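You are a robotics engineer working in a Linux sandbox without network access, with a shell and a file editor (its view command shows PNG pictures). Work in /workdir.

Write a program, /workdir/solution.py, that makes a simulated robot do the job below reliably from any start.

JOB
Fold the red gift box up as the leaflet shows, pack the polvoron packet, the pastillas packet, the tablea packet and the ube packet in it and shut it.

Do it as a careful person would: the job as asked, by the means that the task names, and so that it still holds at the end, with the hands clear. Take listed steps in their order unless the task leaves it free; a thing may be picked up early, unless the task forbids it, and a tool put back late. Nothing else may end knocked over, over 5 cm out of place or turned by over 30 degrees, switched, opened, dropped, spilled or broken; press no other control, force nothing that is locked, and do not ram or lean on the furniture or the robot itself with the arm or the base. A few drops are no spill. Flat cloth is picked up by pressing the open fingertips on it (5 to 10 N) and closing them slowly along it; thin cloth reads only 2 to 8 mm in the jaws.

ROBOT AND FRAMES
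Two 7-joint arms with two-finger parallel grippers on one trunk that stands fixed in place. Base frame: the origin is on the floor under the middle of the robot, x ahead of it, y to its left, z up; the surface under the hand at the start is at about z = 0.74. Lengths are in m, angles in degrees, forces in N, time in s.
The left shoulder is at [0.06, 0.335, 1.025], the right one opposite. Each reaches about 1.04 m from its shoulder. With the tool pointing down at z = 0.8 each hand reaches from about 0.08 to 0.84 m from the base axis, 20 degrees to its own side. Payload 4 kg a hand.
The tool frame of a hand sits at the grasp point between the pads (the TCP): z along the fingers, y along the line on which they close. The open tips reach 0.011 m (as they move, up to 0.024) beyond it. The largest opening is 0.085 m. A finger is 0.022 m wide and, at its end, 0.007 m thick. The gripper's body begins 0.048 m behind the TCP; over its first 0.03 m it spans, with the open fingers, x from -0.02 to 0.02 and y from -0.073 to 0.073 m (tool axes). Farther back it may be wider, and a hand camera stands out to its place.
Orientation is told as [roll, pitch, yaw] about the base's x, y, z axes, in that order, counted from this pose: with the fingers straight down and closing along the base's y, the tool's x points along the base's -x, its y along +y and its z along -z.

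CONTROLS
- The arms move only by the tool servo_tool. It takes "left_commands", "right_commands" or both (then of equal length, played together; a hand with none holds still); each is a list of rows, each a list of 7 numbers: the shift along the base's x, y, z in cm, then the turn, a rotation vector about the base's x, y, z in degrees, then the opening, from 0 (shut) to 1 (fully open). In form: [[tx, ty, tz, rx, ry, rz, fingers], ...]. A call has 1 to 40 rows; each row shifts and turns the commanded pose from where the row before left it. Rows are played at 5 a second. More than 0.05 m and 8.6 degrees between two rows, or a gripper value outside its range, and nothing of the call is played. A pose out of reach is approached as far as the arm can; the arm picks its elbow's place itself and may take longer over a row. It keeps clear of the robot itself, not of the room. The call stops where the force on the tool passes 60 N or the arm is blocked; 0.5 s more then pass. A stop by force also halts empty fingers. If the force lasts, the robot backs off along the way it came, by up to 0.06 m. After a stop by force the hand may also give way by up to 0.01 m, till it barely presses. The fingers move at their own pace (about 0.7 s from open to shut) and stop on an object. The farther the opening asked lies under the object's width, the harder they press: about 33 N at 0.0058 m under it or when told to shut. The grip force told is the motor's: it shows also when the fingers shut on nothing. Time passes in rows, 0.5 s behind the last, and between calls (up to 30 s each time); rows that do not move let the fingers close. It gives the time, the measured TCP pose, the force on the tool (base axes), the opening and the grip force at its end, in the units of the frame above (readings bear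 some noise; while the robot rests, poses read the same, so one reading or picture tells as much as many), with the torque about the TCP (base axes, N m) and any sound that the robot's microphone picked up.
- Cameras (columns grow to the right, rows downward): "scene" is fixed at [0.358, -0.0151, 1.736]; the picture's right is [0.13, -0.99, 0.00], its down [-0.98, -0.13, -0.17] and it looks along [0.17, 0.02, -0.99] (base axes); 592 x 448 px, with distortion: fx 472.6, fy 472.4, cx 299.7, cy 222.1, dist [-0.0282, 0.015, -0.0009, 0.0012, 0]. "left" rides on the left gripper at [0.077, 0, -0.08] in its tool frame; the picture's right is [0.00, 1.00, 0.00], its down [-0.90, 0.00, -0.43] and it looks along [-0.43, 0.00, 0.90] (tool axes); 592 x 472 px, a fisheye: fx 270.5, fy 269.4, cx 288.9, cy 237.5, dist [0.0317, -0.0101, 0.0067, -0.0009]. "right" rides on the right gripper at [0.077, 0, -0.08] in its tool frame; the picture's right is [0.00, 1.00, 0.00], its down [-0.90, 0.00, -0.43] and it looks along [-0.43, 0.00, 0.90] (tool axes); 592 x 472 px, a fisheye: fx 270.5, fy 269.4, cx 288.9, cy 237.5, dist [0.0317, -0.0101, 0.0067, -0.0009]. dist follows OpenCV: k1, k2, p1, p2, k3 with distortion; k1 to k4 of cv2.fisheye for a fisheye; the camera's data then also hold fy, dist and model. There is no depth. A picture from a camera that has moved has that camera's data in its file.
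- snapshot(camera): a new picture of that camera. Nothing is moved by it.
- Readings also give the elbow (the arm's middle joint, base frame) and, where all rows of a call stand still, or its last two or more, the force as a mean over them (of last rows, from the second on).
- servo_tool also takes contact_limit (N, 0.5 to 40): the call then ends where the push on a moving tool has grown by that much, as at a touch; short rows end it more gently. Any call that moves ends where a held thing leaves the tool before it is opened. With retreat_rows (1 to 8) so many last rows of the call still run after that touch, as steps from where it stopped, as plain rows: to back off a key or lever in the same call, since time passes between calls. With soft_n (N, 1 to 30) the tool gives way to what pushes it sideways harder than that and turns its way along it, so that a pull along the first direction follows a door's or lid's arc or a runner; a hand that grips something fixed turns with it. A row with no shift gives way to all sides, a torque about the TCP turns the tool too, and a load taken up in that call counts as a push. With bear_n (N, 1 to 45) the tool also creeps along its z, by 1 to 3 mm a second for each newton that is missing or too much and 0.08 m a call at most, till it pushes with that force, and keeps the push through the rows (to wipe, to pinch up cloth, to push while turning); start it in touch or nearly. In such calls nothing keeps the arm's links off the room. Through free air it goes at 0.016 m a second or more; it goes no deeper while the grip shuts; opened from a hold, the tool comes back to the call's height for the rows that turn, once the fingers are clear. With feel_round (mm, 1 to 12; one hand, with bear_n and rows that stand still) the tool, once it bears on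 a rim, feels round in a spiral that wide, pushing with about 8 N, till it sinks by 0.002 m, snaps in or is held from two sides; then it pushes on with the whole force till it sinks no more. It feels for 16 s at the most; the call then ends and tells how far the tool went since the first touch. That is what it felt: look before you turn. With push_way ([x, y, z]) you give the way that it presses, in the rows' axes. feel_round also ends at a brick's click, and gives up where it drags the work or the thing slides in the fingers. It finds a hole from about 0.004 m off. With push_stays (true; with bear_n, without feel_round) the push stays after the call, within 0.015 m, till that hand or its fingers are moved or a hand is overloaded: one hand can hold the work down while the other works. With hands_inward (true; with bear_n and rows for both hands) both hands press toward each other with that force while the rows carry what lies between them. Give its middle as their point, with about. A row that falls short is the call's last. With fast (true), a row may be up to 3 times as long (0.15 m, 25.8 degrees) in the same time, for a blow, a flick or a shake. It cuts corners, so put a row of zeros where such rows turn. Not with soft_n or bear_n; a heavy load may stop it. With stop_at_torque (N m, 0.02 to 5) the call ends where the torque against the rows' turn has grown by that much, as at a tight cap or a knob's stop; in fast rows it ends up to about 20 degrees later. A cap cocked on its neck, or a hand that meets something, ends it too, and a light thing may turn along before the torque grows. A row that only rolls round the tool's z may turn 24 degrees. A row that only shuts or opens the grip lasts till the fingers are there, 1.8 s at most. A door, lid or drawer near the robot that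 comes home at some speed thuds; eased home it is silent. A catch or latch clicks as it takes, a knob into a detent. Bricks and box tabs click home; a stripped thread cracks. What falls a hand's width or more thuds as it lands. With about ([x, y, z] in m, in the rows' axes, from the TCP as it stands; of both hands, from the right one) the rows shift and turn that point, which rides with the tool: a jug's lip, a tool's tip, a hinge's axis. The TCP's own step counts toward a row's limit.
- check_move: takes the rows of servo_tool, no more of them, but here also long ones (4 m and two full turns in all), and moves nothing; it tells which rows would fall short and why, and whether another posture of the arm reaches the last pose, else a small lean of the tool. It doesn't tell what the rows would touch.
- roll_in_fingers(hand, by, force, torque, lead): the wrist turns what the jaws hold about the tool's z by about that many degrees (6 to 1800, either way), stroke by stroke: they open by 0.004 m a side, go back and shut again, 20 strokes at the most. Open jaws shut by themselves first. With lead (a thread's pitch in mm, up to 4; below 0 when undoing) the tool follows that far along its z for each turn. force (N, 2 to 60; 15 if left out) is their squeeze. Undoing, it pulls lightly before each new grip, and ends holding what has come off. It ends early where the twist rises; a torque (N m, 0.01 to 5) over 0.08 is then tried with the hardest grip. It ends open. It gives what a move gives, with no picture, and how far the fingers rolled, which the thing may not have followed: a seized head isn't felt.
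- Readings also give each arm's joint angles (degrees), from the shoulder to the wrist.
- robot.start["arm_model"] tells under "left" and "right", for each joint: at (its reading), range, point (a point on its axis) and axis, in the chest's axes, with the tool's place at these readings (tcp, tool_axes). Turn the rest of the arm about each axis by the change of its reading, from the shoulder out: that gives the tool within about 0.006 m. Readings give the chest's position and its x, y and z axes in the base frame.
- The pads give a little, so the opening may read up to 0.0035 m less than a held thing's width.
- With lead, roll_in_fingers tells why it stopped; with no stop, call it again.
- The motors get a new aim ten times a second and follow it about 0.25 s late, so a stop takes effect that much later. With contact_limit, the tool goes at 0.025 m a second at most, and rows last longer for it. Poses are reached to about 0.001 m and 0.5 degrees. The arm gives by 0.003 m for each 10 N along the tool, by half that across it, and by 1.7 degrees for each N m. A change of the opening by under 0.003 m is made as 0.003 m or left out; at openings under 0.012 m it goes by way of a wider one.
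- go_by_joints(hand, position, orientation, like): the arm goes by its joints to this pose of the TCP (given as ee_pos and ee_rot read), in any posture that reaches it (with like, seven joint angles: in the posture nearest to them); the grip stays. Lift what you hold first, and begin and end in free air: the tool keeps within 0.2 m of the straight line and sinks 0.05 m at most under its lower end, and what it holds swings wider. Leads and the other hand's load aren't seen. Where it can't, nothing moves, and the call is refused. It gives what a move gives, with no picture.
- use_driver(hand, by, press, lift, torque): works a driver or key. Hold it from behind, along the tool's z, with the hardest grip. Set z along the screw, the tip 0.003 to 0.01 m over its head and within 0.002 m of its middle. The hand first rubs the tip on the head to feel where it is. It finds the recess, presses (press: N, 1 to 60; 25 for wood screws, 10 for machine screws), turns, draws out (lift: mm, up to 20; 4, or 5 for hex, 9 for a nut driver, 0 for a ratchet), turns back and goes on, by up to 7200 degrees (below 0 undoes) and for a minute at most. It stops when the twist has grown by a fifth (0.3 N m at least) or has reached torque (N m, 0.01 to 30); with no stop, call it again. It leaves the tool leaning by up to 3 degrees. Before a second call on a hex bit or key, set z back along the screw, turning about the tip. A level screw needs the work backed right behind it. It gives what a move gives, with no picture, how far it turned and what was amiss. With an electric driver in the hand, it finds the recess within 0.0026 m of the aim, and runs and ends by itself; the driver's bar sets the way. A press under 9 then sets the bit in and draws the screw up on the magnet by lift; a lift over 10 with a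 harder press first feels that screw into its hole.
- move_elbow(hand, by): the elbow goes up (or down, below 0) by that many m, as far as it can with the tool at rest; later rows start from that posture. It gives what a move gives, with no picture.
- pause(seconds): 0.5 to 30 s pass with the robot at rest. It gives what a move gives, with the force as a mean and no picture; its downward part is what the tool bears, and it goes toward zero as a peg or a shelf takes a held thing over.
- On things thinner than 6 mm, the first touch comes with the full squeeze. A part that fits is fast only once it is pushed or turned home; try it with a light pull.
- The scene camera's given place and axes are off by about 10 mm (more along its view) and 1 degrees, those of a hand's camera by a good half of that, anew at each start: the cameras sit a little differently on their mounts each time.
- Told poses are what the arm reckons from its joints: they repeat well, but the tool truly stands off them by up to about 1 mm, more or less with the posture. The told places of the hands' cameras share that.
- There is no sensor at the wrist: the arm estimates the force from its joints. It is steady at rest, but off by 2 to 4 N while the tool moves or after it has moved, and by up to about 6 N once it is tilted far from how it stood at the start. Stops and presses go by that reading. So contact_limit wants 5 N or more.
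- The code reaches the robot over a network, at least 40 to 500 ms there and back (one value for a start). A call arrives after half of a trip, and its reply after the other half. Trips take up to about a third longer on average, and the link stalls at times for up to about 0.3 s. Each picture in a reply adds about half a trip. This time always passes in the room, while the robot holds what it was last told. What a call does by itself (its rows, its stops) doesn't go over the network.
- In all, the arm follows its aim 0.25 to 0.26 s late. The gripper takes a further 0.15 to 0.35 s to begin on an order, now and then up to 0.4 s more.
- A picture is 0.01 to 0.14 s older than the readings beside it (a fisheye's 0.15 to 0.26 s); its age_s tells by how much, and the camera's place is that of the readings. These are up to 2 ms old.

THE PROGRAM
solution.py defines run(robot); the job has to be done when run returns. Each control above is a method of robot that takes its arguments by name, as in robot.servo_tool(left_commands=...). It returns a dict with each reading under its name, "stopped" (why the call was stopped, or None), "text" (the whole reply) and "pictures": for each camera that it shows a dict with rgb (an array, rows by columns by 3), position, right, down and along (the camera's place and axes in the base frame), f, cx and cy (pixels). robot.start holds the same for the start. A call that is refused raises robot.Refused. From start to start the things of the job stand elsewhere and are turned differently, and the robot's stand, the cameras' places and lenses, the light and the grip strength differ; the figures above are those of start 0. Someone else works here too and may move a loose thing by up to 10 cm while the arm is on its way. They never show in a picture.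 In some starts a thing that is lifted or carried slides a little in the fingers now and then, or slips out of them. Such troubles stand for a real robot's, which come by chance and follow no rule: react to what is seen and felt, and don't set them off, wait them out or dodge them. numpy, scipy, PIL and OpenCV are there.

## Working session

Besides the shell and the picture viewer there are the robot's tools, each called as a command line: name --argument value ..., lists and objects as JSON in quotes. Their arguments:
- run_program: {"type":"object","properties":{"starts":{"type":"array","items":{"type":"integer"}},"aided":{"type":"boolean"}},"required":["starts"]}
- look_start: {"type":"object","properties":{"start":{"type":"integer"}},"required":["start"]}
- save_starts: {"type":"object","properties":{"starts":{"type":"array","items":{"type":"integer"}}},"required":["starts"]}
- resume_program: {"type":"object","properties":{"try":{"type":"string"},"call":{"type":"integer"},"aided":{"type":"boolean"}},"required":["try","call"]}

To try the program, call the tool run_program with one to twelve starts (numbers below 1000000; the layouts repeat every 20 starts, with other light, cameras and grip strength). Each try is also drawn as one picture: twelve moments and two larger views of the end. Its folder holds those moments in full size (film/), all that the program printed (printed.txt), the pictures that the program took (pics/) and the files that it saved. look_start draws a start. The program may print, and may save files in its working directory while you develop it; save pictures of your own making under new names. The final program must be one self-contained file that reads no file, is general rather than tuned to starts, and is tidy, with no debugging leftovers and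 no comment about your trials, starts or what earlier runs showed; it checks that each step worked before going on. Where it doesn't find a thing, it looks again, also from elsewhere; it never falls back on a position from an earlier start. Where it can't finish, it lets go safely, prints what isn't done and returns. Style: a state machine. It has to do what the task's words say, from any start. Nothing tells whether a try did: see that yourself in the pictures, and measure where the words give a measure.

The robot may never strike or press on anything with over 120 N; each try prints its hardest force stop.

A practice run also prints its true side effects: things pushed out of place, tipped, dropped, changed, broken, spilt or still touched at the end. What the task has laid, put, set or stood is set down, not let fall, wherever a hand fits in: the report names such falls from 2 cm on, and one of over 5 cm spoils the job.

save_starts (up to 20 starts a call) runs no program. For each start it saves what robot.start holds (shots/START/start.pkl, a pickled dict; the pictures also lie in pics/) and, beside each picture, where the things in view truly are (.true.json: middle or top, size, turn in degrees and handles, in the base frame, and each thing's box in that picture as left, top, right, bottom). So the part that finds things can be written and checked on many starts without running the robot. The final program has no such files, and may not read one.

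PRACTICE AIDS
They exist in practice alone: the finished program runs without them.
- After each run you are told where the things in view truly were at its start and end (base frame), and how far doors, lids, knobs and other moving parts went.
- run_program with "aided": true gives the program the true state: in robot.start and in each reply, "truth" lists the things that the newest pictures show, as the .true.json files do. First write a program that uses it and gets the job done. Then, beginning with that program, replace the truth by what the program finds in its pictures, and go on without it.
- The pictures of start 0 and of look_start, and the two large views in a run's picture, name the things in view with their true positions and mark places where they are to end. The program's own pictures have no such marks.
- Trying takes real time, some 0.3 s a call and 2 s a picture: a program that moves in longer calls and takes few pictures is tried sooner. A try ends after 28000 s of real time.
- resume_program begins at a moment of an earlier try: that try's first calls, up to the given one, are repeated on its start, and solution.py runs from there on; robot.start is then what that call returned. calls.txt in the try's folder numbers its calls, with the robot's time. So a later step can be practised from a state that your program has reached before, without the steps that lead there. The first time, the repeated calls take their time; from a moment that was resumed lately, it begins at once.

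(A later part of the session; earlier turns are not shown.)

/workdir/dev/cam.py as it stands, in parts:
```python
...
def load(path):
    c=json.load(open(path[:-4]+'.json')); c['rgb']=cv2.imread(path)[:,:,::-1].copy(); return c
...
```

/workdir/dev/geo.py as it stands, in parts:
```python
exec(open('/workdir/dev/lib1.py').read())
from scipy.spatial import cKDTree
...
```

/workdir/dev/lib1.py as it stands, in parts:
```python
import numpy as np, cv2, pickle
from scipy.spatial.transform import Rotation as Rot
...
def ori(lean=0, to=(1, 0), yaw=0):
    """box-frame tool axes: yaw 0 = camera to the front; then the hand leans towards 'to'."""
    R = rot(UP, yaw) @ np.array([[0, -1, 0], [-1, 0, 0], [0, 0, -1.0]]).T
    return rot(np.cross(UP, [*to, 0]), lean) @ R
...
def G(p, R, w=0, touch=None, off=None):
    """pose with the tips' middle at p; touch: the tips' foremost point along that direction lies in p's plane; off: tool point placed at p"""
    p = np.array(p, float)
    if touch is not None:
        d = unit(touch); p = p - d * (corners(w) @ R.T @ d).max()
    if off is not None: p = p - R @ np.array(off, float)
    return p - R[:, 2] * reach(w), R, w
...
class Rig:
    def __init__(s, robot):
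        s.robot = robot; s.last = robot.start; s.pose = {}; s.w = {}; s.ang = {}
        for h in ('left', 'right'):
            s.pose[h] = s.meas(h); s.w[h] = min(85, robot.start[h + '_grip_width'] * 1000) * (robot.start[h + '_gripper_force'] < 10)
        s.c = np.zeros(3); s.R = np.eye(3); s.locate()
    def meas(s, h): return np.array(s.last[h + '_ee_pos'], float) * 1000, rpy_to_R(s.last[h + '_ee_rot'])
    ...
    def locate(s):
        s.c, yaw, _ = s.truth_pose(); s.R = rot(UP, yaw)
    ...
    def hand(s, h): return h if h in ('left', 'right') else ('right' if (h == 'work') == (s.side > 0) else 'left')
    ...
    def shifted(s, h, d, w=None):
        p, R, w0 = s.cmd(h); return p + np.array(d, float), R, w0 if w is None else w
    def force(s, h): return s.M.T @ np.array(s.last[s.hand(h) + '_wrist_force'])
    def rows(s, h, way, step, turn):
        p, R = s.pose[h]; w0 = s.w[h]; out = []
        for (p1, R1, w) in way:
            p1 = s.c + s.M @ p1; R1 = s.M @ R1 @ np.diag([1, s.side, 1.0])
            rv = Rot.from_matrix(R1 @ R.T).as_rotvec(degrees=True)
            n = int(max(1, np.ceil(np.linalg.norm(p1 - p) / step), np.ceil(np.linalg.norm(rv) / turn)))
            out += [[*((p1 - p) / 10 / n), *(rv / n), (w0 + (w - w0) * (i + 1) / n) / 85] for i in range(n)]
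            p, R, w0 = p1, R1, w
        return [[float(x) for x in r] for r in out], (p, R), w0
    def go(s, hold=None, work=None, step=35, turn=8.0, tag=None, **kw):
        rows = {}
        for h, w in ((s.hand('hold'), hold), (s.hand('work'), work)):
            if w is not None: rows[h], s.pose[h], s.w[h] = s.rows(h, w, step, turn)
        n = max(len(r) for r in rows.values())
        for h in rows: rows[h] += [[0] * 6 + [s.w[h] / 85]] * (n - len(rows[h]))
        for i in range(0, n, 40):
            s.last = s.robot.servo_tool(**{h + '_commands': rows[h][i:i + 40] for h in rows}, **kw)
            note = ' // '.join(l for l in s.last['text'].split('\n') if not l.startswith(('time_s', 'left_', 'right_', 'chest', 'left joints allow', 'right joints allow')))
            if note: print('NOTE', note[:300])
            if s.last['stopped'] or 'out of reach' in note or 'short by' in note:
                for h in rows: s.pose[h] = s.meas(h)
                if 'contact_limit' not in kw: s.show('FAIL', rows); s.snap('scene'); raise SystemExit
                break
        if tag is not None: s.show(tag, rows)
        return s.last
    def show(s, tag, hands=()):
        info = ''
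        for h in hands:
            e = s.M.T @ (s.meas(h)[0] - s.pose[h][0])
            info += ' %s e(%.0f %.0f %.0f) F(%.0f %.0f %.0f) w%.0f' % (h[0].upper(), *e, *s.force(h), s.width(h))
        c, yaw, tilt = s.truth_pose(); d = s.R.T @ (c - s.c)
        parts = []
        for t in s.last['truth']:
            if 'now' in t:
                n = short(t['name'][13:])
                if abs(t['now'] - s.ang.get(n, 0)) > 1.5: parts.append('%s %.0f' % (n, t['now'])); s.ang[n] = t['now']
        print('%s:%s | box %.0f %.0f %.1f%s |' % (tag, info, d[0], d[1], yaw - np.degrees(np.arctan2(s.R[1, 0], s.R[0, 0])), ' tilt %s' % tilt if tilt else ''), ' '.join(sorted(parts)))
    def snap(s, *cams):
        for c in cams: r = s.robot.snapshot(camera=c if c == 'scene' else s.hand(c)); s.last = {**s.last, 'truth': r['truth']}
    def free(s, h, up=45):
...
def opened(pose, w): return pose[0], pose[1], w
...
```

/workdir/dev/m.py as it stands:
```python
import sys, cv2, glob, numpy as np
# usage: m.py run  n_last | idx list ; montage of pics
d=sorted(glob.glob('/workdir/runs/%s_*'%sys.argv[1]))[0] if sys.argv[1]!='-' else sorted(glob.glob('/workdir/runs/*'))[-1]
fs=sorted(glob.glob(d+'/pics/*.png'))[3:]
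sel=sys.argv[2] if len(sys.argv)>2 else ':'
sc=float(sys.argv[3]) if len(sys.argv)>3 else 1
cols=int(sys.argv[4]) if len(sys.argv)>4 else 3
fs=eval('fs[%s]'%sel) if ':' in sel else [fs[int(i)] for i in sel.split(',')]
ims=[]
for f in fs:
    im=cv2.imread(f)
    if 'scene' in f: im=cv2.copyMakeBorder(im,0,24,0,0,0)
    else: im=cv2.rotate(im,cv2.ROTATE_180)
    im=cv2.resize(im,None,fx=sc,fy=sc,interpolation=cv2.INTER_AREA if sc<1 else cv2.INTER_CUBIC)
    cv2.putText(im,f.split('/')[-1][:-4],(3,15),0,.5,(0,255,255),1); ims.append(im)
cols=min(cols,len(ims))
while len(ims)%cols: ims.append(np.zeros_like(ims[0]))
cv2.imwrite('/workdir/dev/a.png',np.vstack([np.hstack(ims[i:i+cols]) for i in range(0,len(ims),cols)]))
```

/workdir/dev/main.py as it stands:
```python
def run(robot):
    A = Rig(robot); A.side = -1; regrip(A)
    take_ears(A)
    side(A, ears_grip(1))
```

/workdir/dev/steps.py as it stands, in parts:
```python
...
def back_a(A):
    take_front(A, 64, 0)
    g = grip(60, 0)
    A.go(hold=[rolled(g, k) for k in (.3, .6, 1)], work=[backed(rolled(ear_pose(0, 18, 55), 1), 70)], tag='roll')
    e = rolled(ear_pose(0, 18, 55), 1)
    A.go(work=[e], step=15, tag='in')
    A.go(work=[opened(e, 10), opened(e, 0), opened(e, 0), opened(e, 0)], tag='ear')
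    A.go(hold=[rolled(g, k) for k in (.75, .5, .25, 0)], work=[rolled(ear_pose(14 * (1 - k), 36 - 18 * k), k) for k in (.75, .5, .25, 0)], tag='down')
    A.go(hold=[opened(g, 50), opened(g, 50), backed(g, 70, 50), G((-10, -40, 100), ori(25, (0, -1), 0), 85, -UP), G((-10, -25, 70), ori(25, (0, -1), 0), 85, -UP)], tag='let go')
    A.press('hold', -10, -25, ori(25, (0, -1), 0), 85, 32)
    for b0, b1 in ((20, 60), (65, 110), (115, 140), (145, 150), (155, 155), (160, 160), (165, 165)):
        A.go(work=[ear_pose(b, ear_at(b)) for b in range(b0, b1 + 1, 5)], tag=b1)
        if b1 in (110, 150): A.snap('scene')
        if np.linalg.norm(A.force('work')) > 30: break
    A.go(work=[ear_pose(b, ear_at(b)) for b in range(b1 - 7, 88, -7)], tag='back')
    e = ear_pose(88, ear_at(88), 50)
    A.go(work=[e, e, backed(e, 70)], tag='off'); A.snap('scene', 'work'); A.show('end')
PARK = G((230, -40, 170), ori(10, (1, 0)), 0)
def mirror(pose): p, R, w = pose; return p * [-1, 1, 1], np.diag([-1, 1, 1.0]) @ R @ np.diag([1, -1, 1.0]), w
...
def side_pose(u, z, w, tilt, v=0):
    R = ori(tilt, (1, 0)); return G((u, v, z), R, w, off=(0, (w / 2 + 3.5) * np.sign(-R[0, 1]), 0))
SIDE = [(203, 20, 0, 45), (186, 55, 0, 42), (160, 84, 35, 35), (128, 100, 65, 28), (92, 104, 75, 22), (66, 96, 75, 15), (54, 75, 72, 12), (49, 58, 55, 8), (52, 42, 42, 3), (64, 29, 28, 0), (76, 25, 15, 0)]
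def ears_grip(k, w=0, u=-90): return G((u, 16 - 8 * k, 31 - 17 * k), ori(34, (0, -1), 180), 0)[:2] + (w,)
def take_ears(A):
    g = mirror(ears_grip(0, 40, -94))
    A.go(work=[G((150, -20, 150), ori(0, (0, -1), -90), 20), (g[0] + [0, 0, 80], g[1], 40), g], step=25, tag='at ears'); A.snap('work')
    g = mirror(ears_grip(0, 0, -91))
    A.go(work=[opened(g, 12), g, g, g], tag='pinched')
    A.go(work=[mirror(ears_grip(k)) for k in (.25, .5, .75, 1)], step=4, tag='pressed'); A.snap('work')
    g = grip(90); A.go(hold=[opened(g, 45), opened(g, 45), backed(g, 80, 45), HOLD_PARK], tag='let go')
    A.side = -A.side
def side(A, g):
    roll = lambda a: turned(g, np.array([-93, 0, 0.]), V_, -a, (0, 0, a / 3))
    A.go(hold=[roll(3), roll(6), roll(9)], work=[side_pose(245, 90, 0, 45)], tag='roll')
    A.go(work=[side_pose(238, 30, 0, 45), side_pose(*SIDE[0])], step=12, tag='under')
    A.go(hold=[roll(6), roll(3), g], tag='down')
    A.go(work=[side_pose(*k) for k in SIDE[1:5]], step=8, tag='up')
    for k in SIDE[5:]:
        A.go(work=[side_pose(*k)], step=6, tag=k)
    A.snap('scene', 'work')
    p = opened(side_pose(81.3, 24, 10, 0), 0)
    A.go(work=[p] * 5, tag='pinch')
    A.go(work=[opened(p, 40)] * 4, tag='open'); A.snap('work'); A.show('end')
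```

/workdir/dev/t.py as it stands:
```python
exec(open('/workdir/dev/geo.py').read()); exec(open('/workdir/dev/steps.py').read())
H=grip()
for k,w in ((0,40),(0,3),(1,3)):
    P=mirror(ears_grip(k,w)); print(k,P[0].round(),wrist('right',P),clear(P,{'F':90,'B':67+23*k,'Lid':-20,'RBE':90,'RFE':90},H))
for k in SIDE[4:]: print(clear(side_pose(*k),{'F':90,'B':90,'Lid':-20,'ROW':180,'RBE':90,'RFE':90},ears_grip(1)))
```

resume_program --try "024_start1" --call 71 --aided true

```text
start 1: the program ran to its end; ended at 195 s after 21 calls; force stops 0; side effects: gift box left front ear is still touched; gift box left back ear is still touched; gift box right inner is still touched; picture: runs/027_start1/film.png
truly, at the start (base frame, m): red gift box middle [0.476, 0.006, 0.741], turned -93.0 degrees; polvoron packet middle [0.434, 0.3, 0.751], turned -98.0 degrees; red gift box inside top [0.48, 0.006, 0.743], turned -93.0 degrees; pastillas packet middle [0.599, 0.321, 0.75], turned -95.0 degrees; tablea packet middle [0.449, -0.297, 0.752], turned -86.0 degrees; ube packet middle [0.56, -0.273, 0.749], turned -115.0 degrees; red gift box left inner wall middle [0.486, 0.2, 0.741], turned to 0.0 degrees (shut 90.0, open 0.0); red gift box left wall top middle [0.484, 0.166, 0.741], turned to 0.0 degrees (shut 90.0, open 0.0); red gift box left outer wall middle [0.482, 0.131, 0.741], turned to -0.0 degrees (shut 90.0, open 0.0); red gift box left back ear middle [0.571, 0.118, 0.741], turned to 0.0 degrees (shut 90.0, open 0.0); red gift box left front ear middle [0.393, 0.127, 0.741], turned to -0.0 degrees (shut 90.0, open 0.0); red gift box right inner wall middle [0.467, -0.188, 0.741], turned to 0.0 degrees (shut 90.0, open 0.0); red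 gift box right wall top middle [0.468, -0.153, 0.741], turned to 0.0 degrees (shut 90.0, open 0.0); red gift box right outer wall middle [0.47, -0.119, 0.741], turned to -0.0 degrees (shut 90.0, open 0.0); red gift box right back ear middle [0.559, -0.114, 0.741], turned to 0.0 degrees (shut 90.0, open 0.0); red gift box left lid wing middle [0.661, 0.102, 0.741], turned to 0.0 degrees (shut 90.0, open 0.0)
truly, at the end (base frame, m): red gift box middle [0.472, 0.009, 0.741], turned -93.0 degrees; polvoron packet middle [0.434, 0.3, 0.751], turned -98.0 degrees; red gift box inside top [0.476, 0.009, 0.743], turned -93.0 degrees; pastillas packet middle [0.599, 0.321, 0.75], turned -95.0 degrees; tablea packet middle [0.449, -0.297, 0.752], turned -86.0 degrees; ube packet middle [0.56, -0.273, 0.749], turned -115.0 degrees; red gift box right wall top middle [0.467, -0.083, 0.805], turned to 76.8 degrees (shut 90.0, open 0.0); red gift box right inner wall middle [0.468, -0.064, 0.78], turned to 73.2 degrees (shut 90.0, open 0.0); red gift box right outer wall middle [0.467, -0.085, 0.773], turned to 87.8 degrees (shut 90.0, open 0.0); red gift box left front ear middle [0.444, 0.101, 0.771], turned to 89.8 degrees (shut 90.0, open 0.0); red gift box right back ear middle [0.502, -0.083, 0.774], turned to 89.2 degrees (shut 90.0, open 0.0); red gift box right front ear middle [0.435, -0.079, 0.771], turned to 89.4 degrees (shut 90.0, open 0.0); red gift box left back ear middle [0.512, 0.097, 0.774], turned to 89.9 degrees (shut 90.0, open 0.0); red gift box left outer wall middle [0.478, 0.134, 0.742], turned to 0.8 degrees (shut 90.0, open 0.0); red gift box left wall top middle [0.48, 0.169, 0.742], turned to 1.0 degrees (shut 90.0, open 0.0); red gift box front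 wall middle [0.413, 0.012, 0.773], turned to 90.8 degrees (shut 90.0, open 0.0)
truly, parts that move: red gift box left inner wall turns from 90 (shut) to 0 (open) degrees: 0 at the start, 0 to 1.1 on the way, 1.1 at the end; red gift box left wall top turns from 90 (shut) to 0 (open) degrees: 0 at the start, 0 to 1 on the way, 1 at the end; red gift box left outer wall turns from 90 (shut) to 0 (open) degrees: -0 at the start, -0 to 8.9 on the way, 0.8 at the end; red gift box left back ear turns from 90 (shut) to 0 (open) degrees: 0 at the start, 0 to 90.5 on the way, 89.9 at the end; red gift box left front ear turns from 90 (shut) to 0 (open) degrees: -0 at the start, -0 to 90.5 on the way, 89.8 at the end; red gift box right inner wall turns from 90 (shut) to 0 (open) degrees: 0 at the start, 0 to 85.8 on the way, 73.2 at the end; red gift box right wall top turns from 90 (shut) to 0 (open) degrees: 0 at the start, 0 to 93.8 on the way, 76.8 at the end; red gift box right outer wall turns from 90 (shut) to 0 (open) degrees: -0 at the start, -0 to 90.4 on the way, 87.8 at the end
at ears: L e(-0 -1 -0) F(2 2 -1) w40 | box -0 0 0.2 | B 68 F 90 LBE 80 LFE 83 RBE 80 RFE 82
pinched: L e(-1 -1 0) F(1 1 -2) w3 | box -0 0 0.2 | LBE 89 LFE 89
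pressed: L e(-1 2 7) F(1 1 12) w3 | box -0 -0 -0.1 | B 80
let go: R e(-1 -1 1) F(-1 -1 1) w0 | box -0 -0 -0.1 | B 83 Lid -19
roll: L e(0 -0 1) F(-0 2 3) w3 R e(1 -1 0) F(2 -0 2) w0 | box -0 -2 -0.3 tilt 9 | F 91 LOW 9
under: R e(0 0 1) F(2 -1 2) w0 | box -0 -2 -0.3 tilt 9 | 
down: L e(0 -0 4) F(-3 1 8) w3 | box -0 -2 -0.3 tilt 1 | LOW 1 RIW 8 ROW 11 RWT 8
up: R e(-0 0 1) F(3 -2 2) w75 | box 0 -1 0.1 | RBE 90 RFE 90 RIW 5 RLW 3 ROW 90 RWT 6
(66, 96, 75, 15): R e(1 0 1) F(3 0 3) w76 | box 0 -1 -0.1 | RIW 13 RWT 25
(54, 75, 72, 12): R e(0 0 2) F(2 1 5) w73 | box 0 -1 -0.1 | RWT 62
(49, 58, 55, 8): R e(0 0 1) F(1 -1 4) w55 | box 0 -1 -0.1 | RIW 11 RWT 90
(52, 42, 42, 3): R e(-1 0 2) F(-1 -0 4) w42 | box -0 -1 -0.1 | RIW 30 RWT 93
(64, 29, 28, 0): R e(-1 0 1) F(-1 0 3) w29 | box -0 -1 -0.1 | B 85 RIW 56
(76, 25, 15, 0): R e(-1 -0 2) F(-0 -3 5) w20 | box 0 -1 0.1 | RIW 75 RWT 89
pinch: R e(-2 -0 4) F(-2 -1 6) w17 | box 0 -1 0.1 | RIW 86 RWT 82
open: R e(-3 0 4) F(0 1 2) w40 | box 0 -1 0.1 | RIW 73 ROW 88 RWT 77
end: | box 0 -1 0.1 |
```

```bash
cd /workdir && ls runs/027_start1/pics | grep png | tail -6; python3 dev/m.py - -5,-4,-2,-1 0.9 2
```

```text
100_left.png
104_left.png
118_scene.png
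119_right.png
122_right.pngTraceback (most recent call last):
  File "/workdir/dev/m.py", line 8, in <module>
    fs=eval('fs[%s]'%sel) if ':' in sel else [fs[int(i)] for i in sel.split(',')]
                                              ~~^^^^^^^^
IndexError: list index out of range
```

View /workdir/dev/a.png

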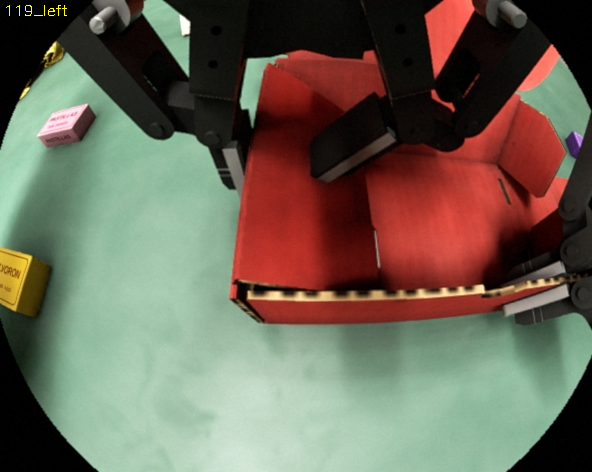

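```bash
cd /workdir && sed -i "s|fs=sorted(glob.glob(d+'/pics/\*.png'))\[3:\]|fs=[f for f in sorted(glob.glob(d+'/pics/*.png')) if '/000_' not in f]|" dev/m.py; python3 dev/m.py - -4: 0.9 2
```

```text
(no output)
```

View /workdir/dev/a.png

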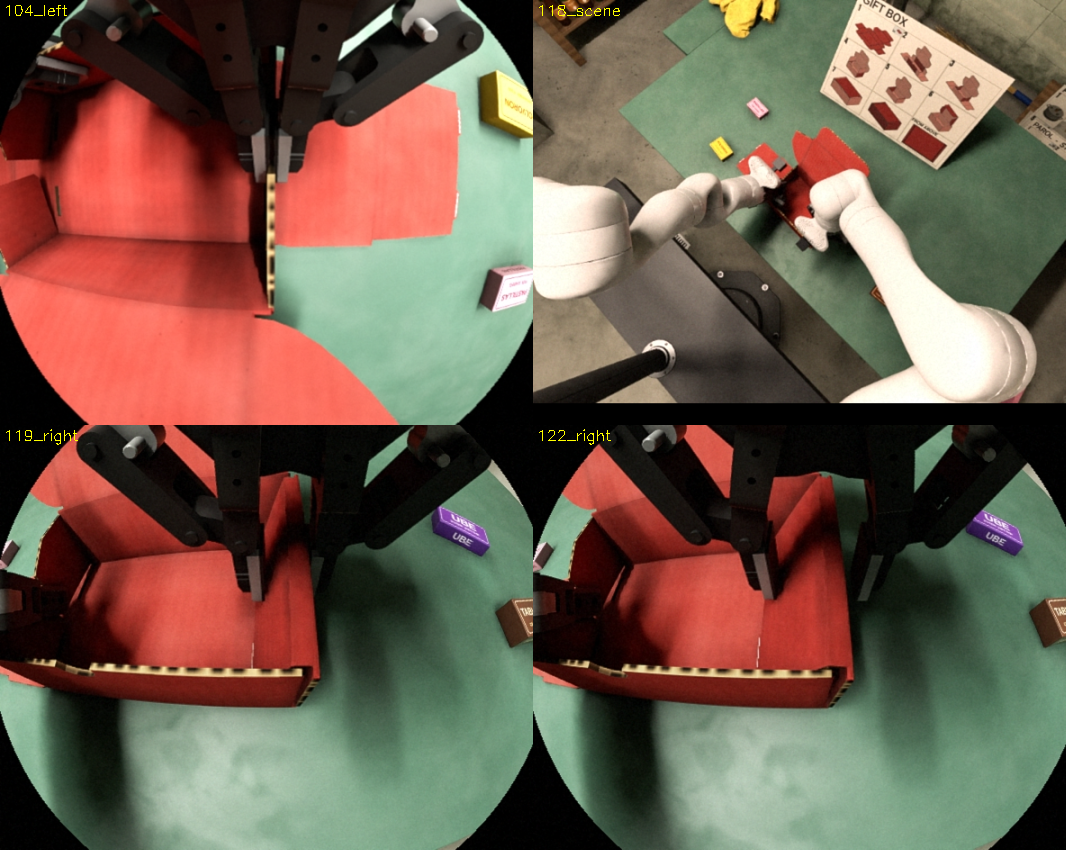

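```bash
cd /workdir && python3 - <<'E'
s=open('dev/lib1.py').read()
s=s.replace("s.c = np.zeros(3); s.R = np.eye(3); s.locate()","""s.c = np.zeros(3); s.R = np.eye(3); s.n = 0; s.log = {}; s.mem = {}
        if STATE: s.__dict__.update(pickle.loads(STATE)); s.log[s.n] = STATE
        else: s.locate()
        s.n = CALL
    def keep(s):
        s.n += 1; s.log[s.n] = pickle.dumps({k: getattr(s, k) for k in ('pose', 'w', 'c', 'R', 'side', 'ang', 'n', 'mem')}); pickle.dump(s.log, open('state.pkl', 'wb'))""")
s=s.replace("            note = ' // '","            s.keep()\n            note = ' // '")
s=s.replace("s.last = {**s.last, 'truth': r['truth']}","s.last = {**s.last, 'truth': r['truth']}; s.keep()")
s=s.replace("        if tag is not None: s.show(tag, rows)","        if tag is not None: s.show('%d %s' % (s.n, tag), rows)")
open('dev/lib1.py','w').write(s)
E
cat > dev/mk.sh <<'E'
cd /workdir
python3 - "$@" <<'P' > solution.py
import sys,glob,pickle,os
st=None; n=0
if len(sys.argv)>2:
    n=int(sys.argv[2]); f=glob.glob('runs/%s_*/state.pkl'%sys.argv[1])
    if f: st=pickle.load(open(f[0],'rb'))[n]
print('STATE = %r\nCALL = %d'%(st,n))
P
cat dev/lib1.py dev/steps.py dev/main.py >> solution.py; python3 -m py_compile solution.py
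E
python3 - <<'E'
s=open('/workdir/dev/steps.py').read()
s=s.replace("G((u, 16 - 8 * k, 31 - 17 * k), ori(34, (0, -1), 180), 0)","G((u, 16 - 12 * k, 31 - 20 * k), ori(34 - 18 * k, (0, -1), 180), 0)")
s=s.replace("    A.go(work=[mirror(ears_grip(k)) for k in (.25, .5, .75, 1)], step=4, tag='pressed'); A.snap('work')","""    A.go(work=[mirror(ears_grip(k)) for k in (.25, .5, .75, 1)], step=4, tag='pressed')
    A.go(work=[A.shifted('work', (0, 0, -6))], step=4, tag='more'); A.go(work=[mirror(ears_grip(1))], tag='back')""")
s=s.replace("tag='at ears'); A.snap('work')","tag='at ears')")
s=s.replace("(52, 42, 42, 3), (64, 29, 28, 0), (76, 25, 15, 0)]","(52, 44, 42, 3), (64, 38, 28, 0), (74, 40, 17, 0)]")
s=s.replace("    A.snap('scene', 'work')\n    p = opened(side_pose(81.3, 24, 10, 0), 0)","    p = opened(side_pose(81.3, 42, 10, 0), 0)")
s=s.replace("A.go(work=[p] * 5, tag='pinch')","A.go(work=[p] * 5, tag='pinch'); A.snap('work')")
open('/workdir/dev/steps.py','w').write(s)
E
sed -i "s/^exec(open('\/workdir\/dev\/lib1.py').read())/STATE=None; CALL=0\nexec(open('\/workdir\/dev\/lib1.py').read())/" dev/geo.py; python3 dev/t.py | head -3; sh dev/mk.sh 024 71
```

```text
0 [90.  2. 51.] (347, array([ 305.,  -90., 1048.])) {'link-RFE': 11, 'hands': 15}
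0 [90.  2. 51.] (347, array([ 305.,  -90., 1048.])) {'fing-RFE': 0, 'fing-RBE': 0, 'link-RFE': 0, 'hands': 15}
1 [90. -3. 34.] (412, array([ 388.,  -90., 1072.])) {'fing-base': 5, 'fing-RFE': 0, 'fing-RBE': 0, 'fing-ROW': 5, 'link-RFE': 0, 'link-RBE': 7, 'cam-Lid': 6, 'cam-RLW': 6, 'hands': 15}
```

resume_program --try "024_start1" --call 71 --aided true

```text
start 1: the program ran to its end; ended at 196 s after 20 calls; force stops 0; side effects: gift box left front ear is still touched; gift box left back ear is still touched; gift box right inner is still touched; picture: runs/028_start1/film.png
truly, at the start (base frame, m): red gift box middle [0.476, 0.006, 0.741], turned -93.0 degrees; polvoron packet middle [0.434, 0.3, 0.751], turned -98.0 degrees; red gift box inside top [0.48, 0.006, 0.743], turned -93.0 degrees; pastillas packet middle [0.599, 0.321, 0.75], turned -95.0 degrees; tablea packet middle [0.449, -0.297, 0.752], turned -86.0 degrees; ube packet middle [0.56, -0.273, 0.749], turned -115.0 degrees; red gift box left inner wall middle [0.486, 0.2, 0.741], turned to 0.0 degrees (shut 90.0, open 0.0); red gift box left wall top middle [0.484, 0.166, 0.741], turned to 0.0 degrees (shut 90.0, open 0.0); red gift box left outer wall middle [0.482, 0.131, 0.741], turned to -0.0 degrees (shut 90.0, open 0.0); red gift box left back ear middle [0.571, 0.118, 0.741], turned to 0.0 degrees (shut 90.0, open 0.0); red gift box left front ear middle [0.393, 0.127, 0.741], turned to -0.0 degrees (shut 90.0, open 0.0); red gift box right inner wall middle [0.467, -0.188, 0.741], turned to 0.0 degrees (shut 90.0, open 0.0); red gift box right wall top middle [0.468, -0.153, 0.741], turned to 0.0 degrees (shut 90.0, open 0.0); red gift box right outer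 wall middle [0.47, -0.119, 0.741], turned to -0.0 degrees (shut 90.0, open 0.0); red gift box right back ear middle [0.559, -0.114, 0.741], turned to 0.0 degrees (shut 90.0, open 0.0); red gift box left lid wing middle [0.661, 0.102, 0.741], turned to 0.0 degrees (shut 90.0, open 0.0)
truly, at the end (base frame, m): red gift box middle [0.471, 0.007, 0.741], turned -93.0 degrees; polvoron packet middle [0.434, 0.3, 0.751], turned -98.0 degrees; red gift box inside top [0.475, 0.007, 0.743], turned -93.0 degrees; pastillas packet middle [0.599, 0.321, 0.75], turned -95.0 degrees; tablea packet middle [0.449, -0.297, 0.752], turned -86.0 degrees; ube packet middle [0.56, -0.273, 0.749], turned -115.0 degrees; red gift box right wall top middle [0.465, -0.085, 0.805], turned to 85.3 degrees (shut 90.0, open 0.0); red gift box right inner wall middle [0.467, -0.059, 0.784], turned to 50.4 degrees (shut 90.0, open 0.0); red gift box left front ear middle [0.444, 0.099, 0.771], turned to 89.8 degrees (shut 90.0, open 0.0); red gift box left back ear middle [0.509, 0.095, 0.772], turned to 89.7 degrees (shut 90.0, open 0.0); red gift box right outer wall middle [0.465, -0.087, 0.773], turned to 87.4 degrees (shut 90.0, open 0.0); red gift box right back ear middle [0.499, -0.085, 0.773], turned to 89.3 degrees (shut 90.0, open 0.0); red gift box left outer wall middle [0.478, 0.132, 0.742], turned to 0.7 degrees (shut 90.0, open 0.0); red gift box right front ear middle [0.433, -0.081, 0.771], turned to 89.4 degrees (shut 90.0, open 0.0); red gift box left wall top middle [0.48, 0.167, 0.742], turned to 1.0 degrees (shut 90.0, open 0.0); red gift box right lid wing middle [0.545, -0.102, 0.859], turned to 2.6 degrees (shut 90.0, open 0.0)
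truly, parts that move: red gift box left inner wall turns from 90 (shut) to 0 (open) degrees: 0 at the start, 0 to 1.1 on the way, 1.1 at the end; red gift box left wall top turns from 90 (shut) to 0 (open) degrees: 0 at the start, 0 to 1 on the way, 1 at the end; red gift box left outer wall turns from 90 (shut) to 0 (open) degrees: -0 at the start, -0 to 8.6 on the way, 0.7 at the end; red gift box left back ear turns from 90 (shut) to 0 (open) degrees: 0 at the start, 0 to 91.5 on the way, 89.7 at the end; red gift box left front ear turns from 90 (shut) to 0 (open) degrees: -0 at the start, -0 to 91.6 on the way, 89.8 at the end; red gift box right inner wall turns from 90 (shut) to 0 (open) degrees: 0 at the start, 0 to 69 on the way, 50.4 at the end; red gift box right wall top turns from 90 (shut) to 0 (open) degrees: 0 at the start, 0 to 99.5 on the way, 85.3 at the end; red gift box right outer wall turns from 90 (shut) to 0 (open) degrees: -0 at the start, -0 to 90.4 on the way, 87.4 at the end
72 at ears: L e(-0 -1 -0) F(2 2 -1) w40 | box -0 0 0.2 | B 68 F 90 LBE 80 LFE 83 RBE 80 RFE 82
73 pinched: L e(-0 -1 0) F(1 2 -1) w3 | box -0 0 0.2 | LBE 89 LFE 89
74 pressed: L e(-1 3 7) F(2 -0 11) w3 | box -0 -1 -0.2 | B 84 LBE 91 LFE 91
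75 more: L e(-2 2 10) F(4 -1 19) w3 | box 0 -1 -0.3 | B 87 F 91
76 back: L e(-1 2 4) F(3 2 8) w3 | box 0 -1 -0.3 | 
77 let go: R e(-1 -1 1) F(-2 0 1) w0 | box 0 -2 -0.5 | Lid -19
78 roll: L e(1 0 1) F(-1 1 0) w3 R e(-0 -0 1) F(1 -0 2) w0 | box -0 -4 -0.7 tilt 9 | LOW 9
79 under: R e(1 -1 1) F(1 -2 2) w0 | box -0 -4 -0.7 tilt 9 | 
80 down: L e(1 0 4) F(-3 -1 7) w3 | box 0 -3 -0.4 tilt 1 | LOW 1 RIW 8 ROW 10 RWT 9
81 up: R e(1 -0 1) F(0 -0 2) w75 | box 0 -3 -0.3 | RBE 90 RFE 90 RIW 5 RLW 3 ROW 89 RWT 6
82 (66, 96, 75, 15): R e(1 1 1) F(4 -1 3) w76 | box -0 -3 -0.1 | RIW 13 RWT 25
83 (54, 75, 72, 12): R e(-0 0 1) F(2 1 3) w74 | box -0 -3 -0.1 | RWT 62
84 (49, 58, 55, 8): R e(0 -0 1) F(1 -0 4) w55 | box -0 -3 -0.1 | RIW 10 RWT 90
85 (52, 44, 42, 3): R e(-1 0 1) F(-1 -1 4) w43 | box -0 -3 -0.1 | RIW 20 RWT 100
86 (64, 38, 28, 0): R e(1 0 1) F(1 -0 4) w29 | box 2 -3 -0.1 | RIW 40
87 (74, 40, 17, 0): R e(-0 1 2) F(-1 0 2) w23 | box 1 -2 0.1 | RIW 51 RWT 97
88 pinch: R e(-0 0 1) F(-3 0 0) w16 | box 1 -2 0.2 | RIW 69 RWT 94
90 open: R e(0 0 1) F(-1 1 1) w40 | box 2 -2 -0.3 | RIW 50 ROW 87 RWT 85
end: | box 2 -2 -0.3 |
```

```bash
cd /workdir && python3 - <<'E'
import cv2,glob,numpy as np
a=sorted(glob.glob('runs/028_start1/pics/*right.png'))[-2]; b='runs/027_start1/pics/119_right.png'
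ims=[cv2.resize(cv2.rotate(cv2.imread(f),cv2.ROTATE_180)[0:330,190:420],None,fx=2.2,fy=2.2,interpolation=cv2.INTER_CUBIC) for f in (a,b)]
im=np.hstack(ims); im=(255*(im/255.)**0.6).astype(np.uint8); cv2.imwrite('dev/a.png',im)
E
```

```text
(no output)
```

View /workdir/dev/a.png

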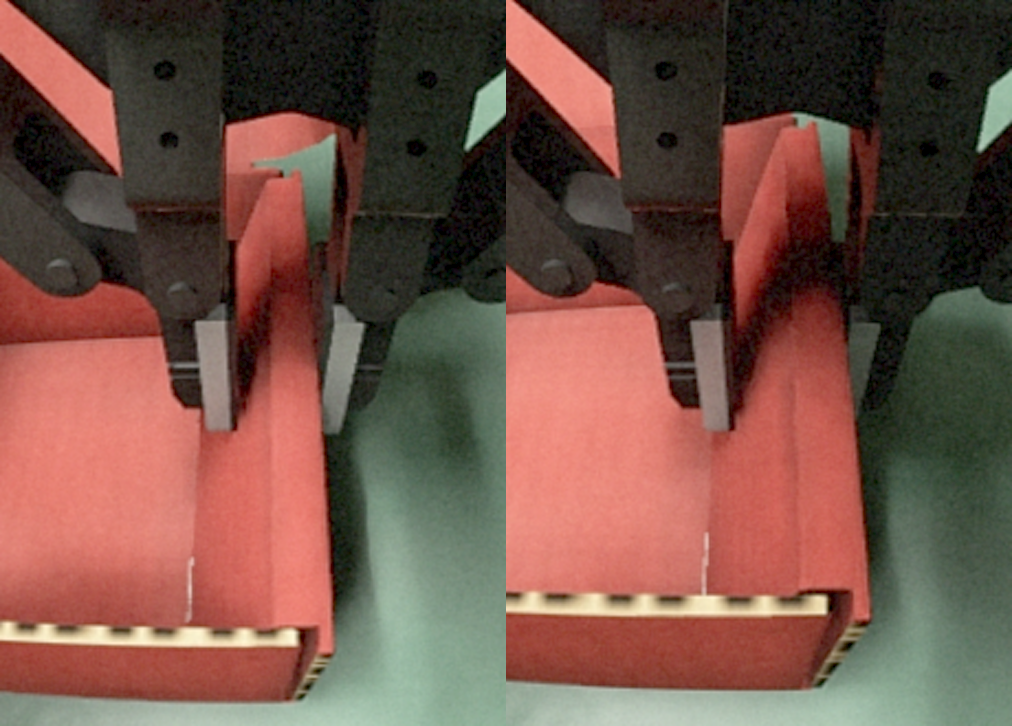

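```bash
cd /workdir && cat > dev/main.py <<'E'
def run(robot):
    A = Rig(robot)
    A.go(work=[side_pose(63, 24, 29, 0)], step=5, tag='a')
    A.go(work=[side_pose(66, 14, 26, 0)], step=5, tag='b')
    p = opened(side_pose(81.3, 14, 10, 0), 0)
    A.go(work=[side_pose(74, 14, 18, 0), p, p, p, p], step=4, tag='pinch')
    A.go(work=[A.shifted('work', (0, 0, 4))], step=2, tag='lift')
    A.go(work=[A.shifted('work', (0, 0, -9))], step=2, tag='press'); A.snap('work')
    A.go(work=[opened(p, 40)] * 4, tag='open'); A.snap('work'); A.show('end')
E
sh dev/mk.sh 028 86
```

```text
(no output)
```

resume_program --try "028_start1" --call 86 --aided true

```text
start 1: the program ran to its end; ended at 194 s after 3 calls; force stops 0; side effects: gift box left front ear is still touched; gift box left back ear is still touched; gift box right side is still touched; gift box right inner is still touched; picture: runs/029_start1/film.png
truly, at the start (base frame, m): red gift box middle [0.476, 0.006, 0.741], turned -93.0 degrees; polvoron packet middle [0.434, 0.3, 0.751], turned -98.0 degrees; red gift box inside top [0.48, 0.006, 0.743], turned -93.0 degrees; pastillas packet middle [0.599, 0.321, 0.75], turned -95.0 degrees; tablea packet middle [0.449, -0.297, 0.752], turned -86.0 degrees; ube packet middle [0.56, -0.273, 0.749], turned -115.0 degrees; red gift box left inner wall middle [0.486, 0.2, 0.741], turned to 0.0 degrees (shut 90.0, open 0.0); red gift box left wall top middle [0.484, 0.166, 0.741], turned to 0.0 degrees (shut 90.0, open 0.0); red gift box left outer wall middle [0.482, 0.131, 0.741], turned to -0.0 degrees (shut 90.0, open 0.0); red gift box left back ear middle [0.571, 0.118, 0.741], turned to 0.0 degrees (shut 90.0, open 0.0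); red gift box left front ear middle [0.393, 0.127, 0.741], turned to -0.0 degrees (shut 90.0, open 0.0); red gift box right inner wall middle [0.467, -0.188, 0.741], turned to 0.0 degrees (shut 90.0, open 0.0); red gift box right wall top middle [0.468, -0.153, 0.741], turned to 0.0 degrees (shut 90.0, open 0.0); red gift box right outer wall middle [0.47, -0.119, 0.741], turned to -0.0 degrees (shut 90.0, open 0.0); red gift box right back ear middle [0.559, -0.114, 0.741], turned to 0.0 degrees (shut 90.0, open 0.0); red gift box left lid wing middle [0.661, 0.102, 0.741], turned to 0.0 degrees (shut 90.0, open 0.0)
truly, at the end (base frame, m): red gift box middle [0.47, 0.007, 0.741], turned -93.0 degrees; polvoron packet middle [0.434, 0.3, 0.751], turned -98.0 degrees; red gift box inside top [0.474, 0.007, 0.743], turned -93.0 degrees; pastillas packet middle [0.599, 0.321, 0.75], turned -95.0 degrees; tablea packet middle [0.449, -0.297, 0.752], turned -86.0 degrees; ube packet middle [0.56, -0.273, 0.749], turned -115.0 degrees; red gift box right inner wall middle [0.466, -0.068, 0.774], turned to 60.1 degrees (shut 90.0, open 0.0); red gift box right outer wall middle [0.465, -0.086, 0.773], turned to 90.3 degrees (shut 90.0, open 0.0); red gift box right wall top middle [0.465, -0.082, 0.804], turned to 99.0 degrees (shut 90.0, open 0.0); red gift box left front ear middle [0.443, 0.099, 0.771], turned to 89.8 degrees (shut 90.0, open 0.0); red gift box right back ear middle [0.499, -0.084, 0.773], turned to 89.8 degrees (shut 90.0, open 0.0); red gift box left back ear middle [0.509, 0.095, 0.773], turned to 89.8 degrees (shut 90.0, open 0.0); red gift box right front ear middle [0.433, -0.081, 0.771], turned to 89.8 degrees (shut 90.0, open 0.0); red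 gift box left outer wall middle [0.477, 0.132, 0.742], turned to 0.8 degrees (shut 90.0, open 0.0); red gift box left wall top middle [0.479, 0.167, 0.742], turned to 1.0 degrees (shut 90.0, open 0.0); red gift box back wall middle [0.53, 0.004, 0.773], turned to 87.9 degrees (shut 90.0, open 0.0)
truly, parts that move: red gift box left inner wall turns from 90 (shut) to 0 (open) degrees: 0 at the start, 0 to 1.1 on the way, 1.1 at the end; red gift box left wall top turns from 90 (shut) to 0 (open) degrees: 0 at the start, 0 to 1 on the way, 1 at the end; red gift box left outer wall turns from 90 (shut) to 0 (open) degrees: -0 at the start, -0 to 8.6 on the way, 0.8 at the end; red gift box left back ear turns from 90 (shut) to 0 (open) degrees: 0 at the start, 0 to 91.5 on the way, 89.8 at the end; red gift box left front ear turns from 90 (shut) to 0 (open) degrees: -0 at the start, -0 to 91.6 on the way, 89.8 at the end; red gift box right inner wall turns from 90 (shut) to 0 (open) degrees: 0 at the start, 0 to 60.1 on the way, 60.1 at the end; red gift box right wall top turns from 90 (shut) to 0 (open) degrees: 0 at the start, 0 to 99.5 on the way, 99 at the end; red gift box right outer wall turns from 90 (shut) to 0 (open) degrees: -0 at the start, -0 to 90.4 on the way, 90.3 at the end
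87 a: R e(1 1 2) F(1 1 3) w29 | box 2 -3 -0.1 | RIW 52
NOTE stopped in row 2 (right hand): the held thing left the tool; the commanded pose is now the measured one
FAIL: R e(0 0 0) F(-1 1 1) w26 | box 2 -3 -0.0 | RIW 60
```

```bash
cd /workdir && python3 - <<'E'
s=open('dev/lib1.py').read()
a=s.index('    def rows(s'); b=s.index('    def show(s')
s=s[:a]+'''    def track(s, h, way, step, turn):
        p, R = s.pose[h]; w0 = s.w[h]; out = []
        for (p1, R1, w) in way:
            p1 = s.c + s.M @ p1; R1 = s.M @ R1 @ np.diag([1, s.side, 1.0])
            rv = Rot.from_matrix(R1 @ R.T).as_rotvec(degrees=True)
            n = int(max(1, np.ceil(np.linalg.norm(p1 - p) / step), np.ceil(np.linalg.norm(rv) / turn)))
            out += [(p + (p1 - p) * k, Rot.from_rotvec(rv * k, degrees=True).as_matrix() @ R, w0 + (w - w0) * k) for k in np.arange(1, n + 1) / n]
            p, R, w0 = p1, R1, w
        return out
    def rows(s, h, track):
        p, R = s.pose[h]; out = []
        for p1, R1, w in track:
            out.append([float(x) for x in (*((p1 - p) / 10), *Rot.from_matrix(R1 @ R.T).as_rotvec(degrees=True), min(1, max(0, w / 85)))]); p, R = p1, R1
        s.pose[h] = p, R; s.w[h] = w
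        return out
    def go(s, hold=None, work=None, step=35, turn=7.5, tag=None, **kw):
        T = {h: s.track(h, w, step, turn) for h, w in ((s.hand('hold'), hold), (s.hand('work'), work)) if w is not None}
        n = max(len(r) for r in T.values()); i = 0
        for h in T: T[h] += [T[h][-1]] * (n - len(T[h]))
        while i < n:
            s.last = s.robot.servo_tool(**{h + '_commands': s.rows(h, T[h][i:i + 40]) for h in T}, **kw)
            note = ' // '.join(l for l in s.last['text'].split('\\n') if not l.startswith(('time_s', 'left_', 'right_', 'chest', 'left joints allow', 'right joints allow')))
            if note: print('NOTE', note[:300])
            short_ = 'out of reach' in note or 'short by' in note
            if s.last['stopped'] or short_:
                for h in T: s.pose[h] = s.meas(h)
            s.keep()
            if 'left the tool' in note: i += int(re.search(r'stopped in row (\\d+)', note)[1]) - 1; continue
            if s.last['stopped'] or short_:
                if 'contact_limit' not in kw: s.show('FAIL', T); s.snap('scene'); raise SystemExit
                break
            i += 40
        if tag is not None: s.show('%d %s' % (s.n, tag), T)
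        return s.last
'''+s[b:]
s=s.replace("import numpy as np, cv2, pickle","import numpy as np, cv2, pickle, re")
open('dev/lib1.py','w').write(s)
E
sh dev/mk.sh 028 86
```

```text
(no output)
```

resume_program --try "028_start1" --call 86 --aided true

```text
start 1: the program ran to its end; ended at 200 s after 9 calls; force stops 0; side effects: gift box left front ear is still touched; gift box left back ear is still touched; picture: runs/030_start1/film.png
truly, at the start (base frame, m): red gift box middle [0.476, 0.006, 0.741], turned -93.0 degrees; polvoron packet middle [0.434, 0.3, 0.751], turned -98.0 degrees; red gift box inside top [0.48, 0.006, 0.743], turned -93.0 degrees; pastillas packet middle [0.599, 0.321, 0.75], turned -95.0 degrees; tablea packet middle [0.449, -0.297, 0.752], turned -86.0 degrees; ube packet middle [0.56, -0.273, 0.749], turned -115.0 degrees; red gift box left inner wall middle [0.486, 0.2, 0.741], turned to 0.0 degrees (shut 90.0, open 0.0); red gift box left wall top middle [0.484, 0.166, 0.741], turned to 0.0 degrees (shut 90.0, open 0.0); red gift box left outer wall middle [0.482, 0.131, 0.741], turned to -0.0 degrees (shut 90.0, open 0.0); red gift box left back ear middle [0.571, 0.118, 0.741], turned to 0.0 degrees (shut 90.0, open 0.0); red gift box left front ear middle [0.393, 0.127, 0.741], turned to -0.0 degrees (shut 90.0, open 0.0); red gift box right inner wall middle [0.467, -0.188, 0.741], turned to 0.0 degrees (shut 90.0, open 0.0); red gift box right wall top middle [0.468, -0.153, 0.741], turned to 0.0 degrees (shut 90.0, open 0.0); red gift box right outer wall middle [0.47, -0.119, 0.741], turned to -0.0 degrees (shut 90.0, open 0.0); red gift box right back ear middle [0.559, -0.114, 0.741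], turned to 0.0 degrees (shut 90.0, open 0.0); red gift box left lid wing middle [0.661, 0.102, 0.741], turned to 0.0 degrees (shut 90.0, open 0.0)
truly, at the end (base frame, m): red gift box middle [0.47, 0.008, 0.742], turned -94.0 degrees; polvoron packet middle [0.434, 0.3, 0.751], turned -98.0 degrees; red gift box inside top [0.474, 0.008, 0.743], turned -94.0 degrees; pastillas packet middle [0.599, 0.321, 0.75], turned -95.0 degrees; tablea packet middle [0.449, -0.297, 0.752], turned -86.0 degrees; ube packet middle [0.56, -0.273, 0.749], turned -115.0 degrees; red gift box right inner wall middle [0.465, -0.078, 0.775], turned to 101.2 degrees (shut 90.0, open 0.0); red gift box right outer wall middle [0.464, -0.085, 0.773], turned to 89.7 degrees (shut 90.0, open 0.0); red gift box right wall top middle [0.465, -0.082, 0.805], turned to 78.0 degrees (shut 90.0, open 0.0); red gift box right back ear middle [0.498, -0.084, 0.773], turned to 89.5 degrees (shut 90.0, open 0.0); red gift box left front ear middle [0.443, 0.099, 0.771], turned to 90.4 degrees (shut 90.0, open 0.0); red gift box left back ear middle [0.509, 0.095, 0.773], turned to 90.4 degrees (shut 90.0, open 0.0); red gift box right front ear middle [0.432, -0.08, 0.771], turned to 89.5 degrees (shut 90.0, open 0.0); red gift box left outer wall middle [0.478, 0.133, 0.742], turned to 0.7 degrees (shut 90.0, open 0.0); red gift box left wall top middle [0.48, 0.168, 0.742], turned to 1.0 degrees (shut 90.0, open 0.0); red gift box back wall middle [0.53, 0.004, 0.773], turned to 87.6 degrees (shut 90.0, open 0.0)
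truly, parts that move: red gift box left inner wall turns from 90 (shut) to 0 (open) degrees: 0 at the start, 0 to 0 on the way, 0 at the end; red gift box left wall top turns from 90 (shut) to 0 (open) degrees: 0 at the start, 0 to 1 on the way, 1 at the end; red gift box left outer wall turns from 90 (shut) to 0 (open) degrees: -0 at the start, -0 to 0.8 on the way, 0.7 at the end; red gift box left back ear turns from 90 (shut) to 0 (open) degrees: 0 at the start, 0 to 91.4 on the way, 90.4 at the end; red gift box left front ear turns from 90 (shut) to 0 (open) degrees: -0 at the start, -0 to 91.3 on the way, 90.4 at the end; red gift box right inner wall turns from 90 (shut) to 0 (open) degrees: 0 at the start, 0 to 109.6 on the way, 101.2 at the end; red gift box right wall top turns from 90 (shut) to 0 (open) degrees: 0 at the start, 0 to 99.3 on the way, 78 at the end; red gift box right outer wall turns from 90 (shut) to 0 (open) degrees: -0 at the start, -0 to 90.4 on the way, 89.7 at the end
87 a: R e(1 1 2) F(1 1 3) w29 | box 2 -3 -0.2 | RIW 52
NOTE stopped in row 2 (right hand): the held thing left the tool; the commanded pose is now the measured one
89 b: R e(1 1 3) F(1 -0 7) w27 | box 1 -3 -0.1 | RIW 60
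90 pinch: R e(1 1 4) F(1 -1 8) w9 | box 0 -2 0.2 | RIW 110 RWT 70
91 lift: R e(1 1 -0) F(1 0 0) w9 | box 0 -2 0.1 | 
92 press: R e(0 1 9) F(5 -3 18) w9 | box 0 -2 0.2 | 
94 open: R e(-0 0 -1) F(1 -1 2) w40 | box 1 -3 -0.5 | RIW 101 RWT 78
end: | box 1 -3 -0.5 |
```

```bash
cd /workdir && cat > dev/main.py <<'E'
def run(robot):
    A = Rig(robot)
    A.go(work=[A.shifted('work', (0, 0, 75))], tag='up'); A.snap('work')
    R = ori(0)
    A.go(work=[G((88, 0, 90), R, 0), G((88, 0, 72), R, 0)], step=5, tag='above')
    for z in (66, 63, 60, 57):
        A.go(work=[G((88, 0, z), R, 0)], step=2, tag=z)
    A.go(work=[G((88, 0, 90), R, 0)], step=8, tag='off')
    g = ears_grip(1, 30); A.go(hold=[g, g, g, (g[0] + [0, 0, 80], g[1], 30)], work=[G((20, 30, 150), ori(20, (0, -1), 0), 85)], tag='let go')
    A.snap('work', 'hold'); A.show('end')
    print(A.last['text'][-600:])
E
sh dev/mk.sh 030 94
```

```text
(no output)
```

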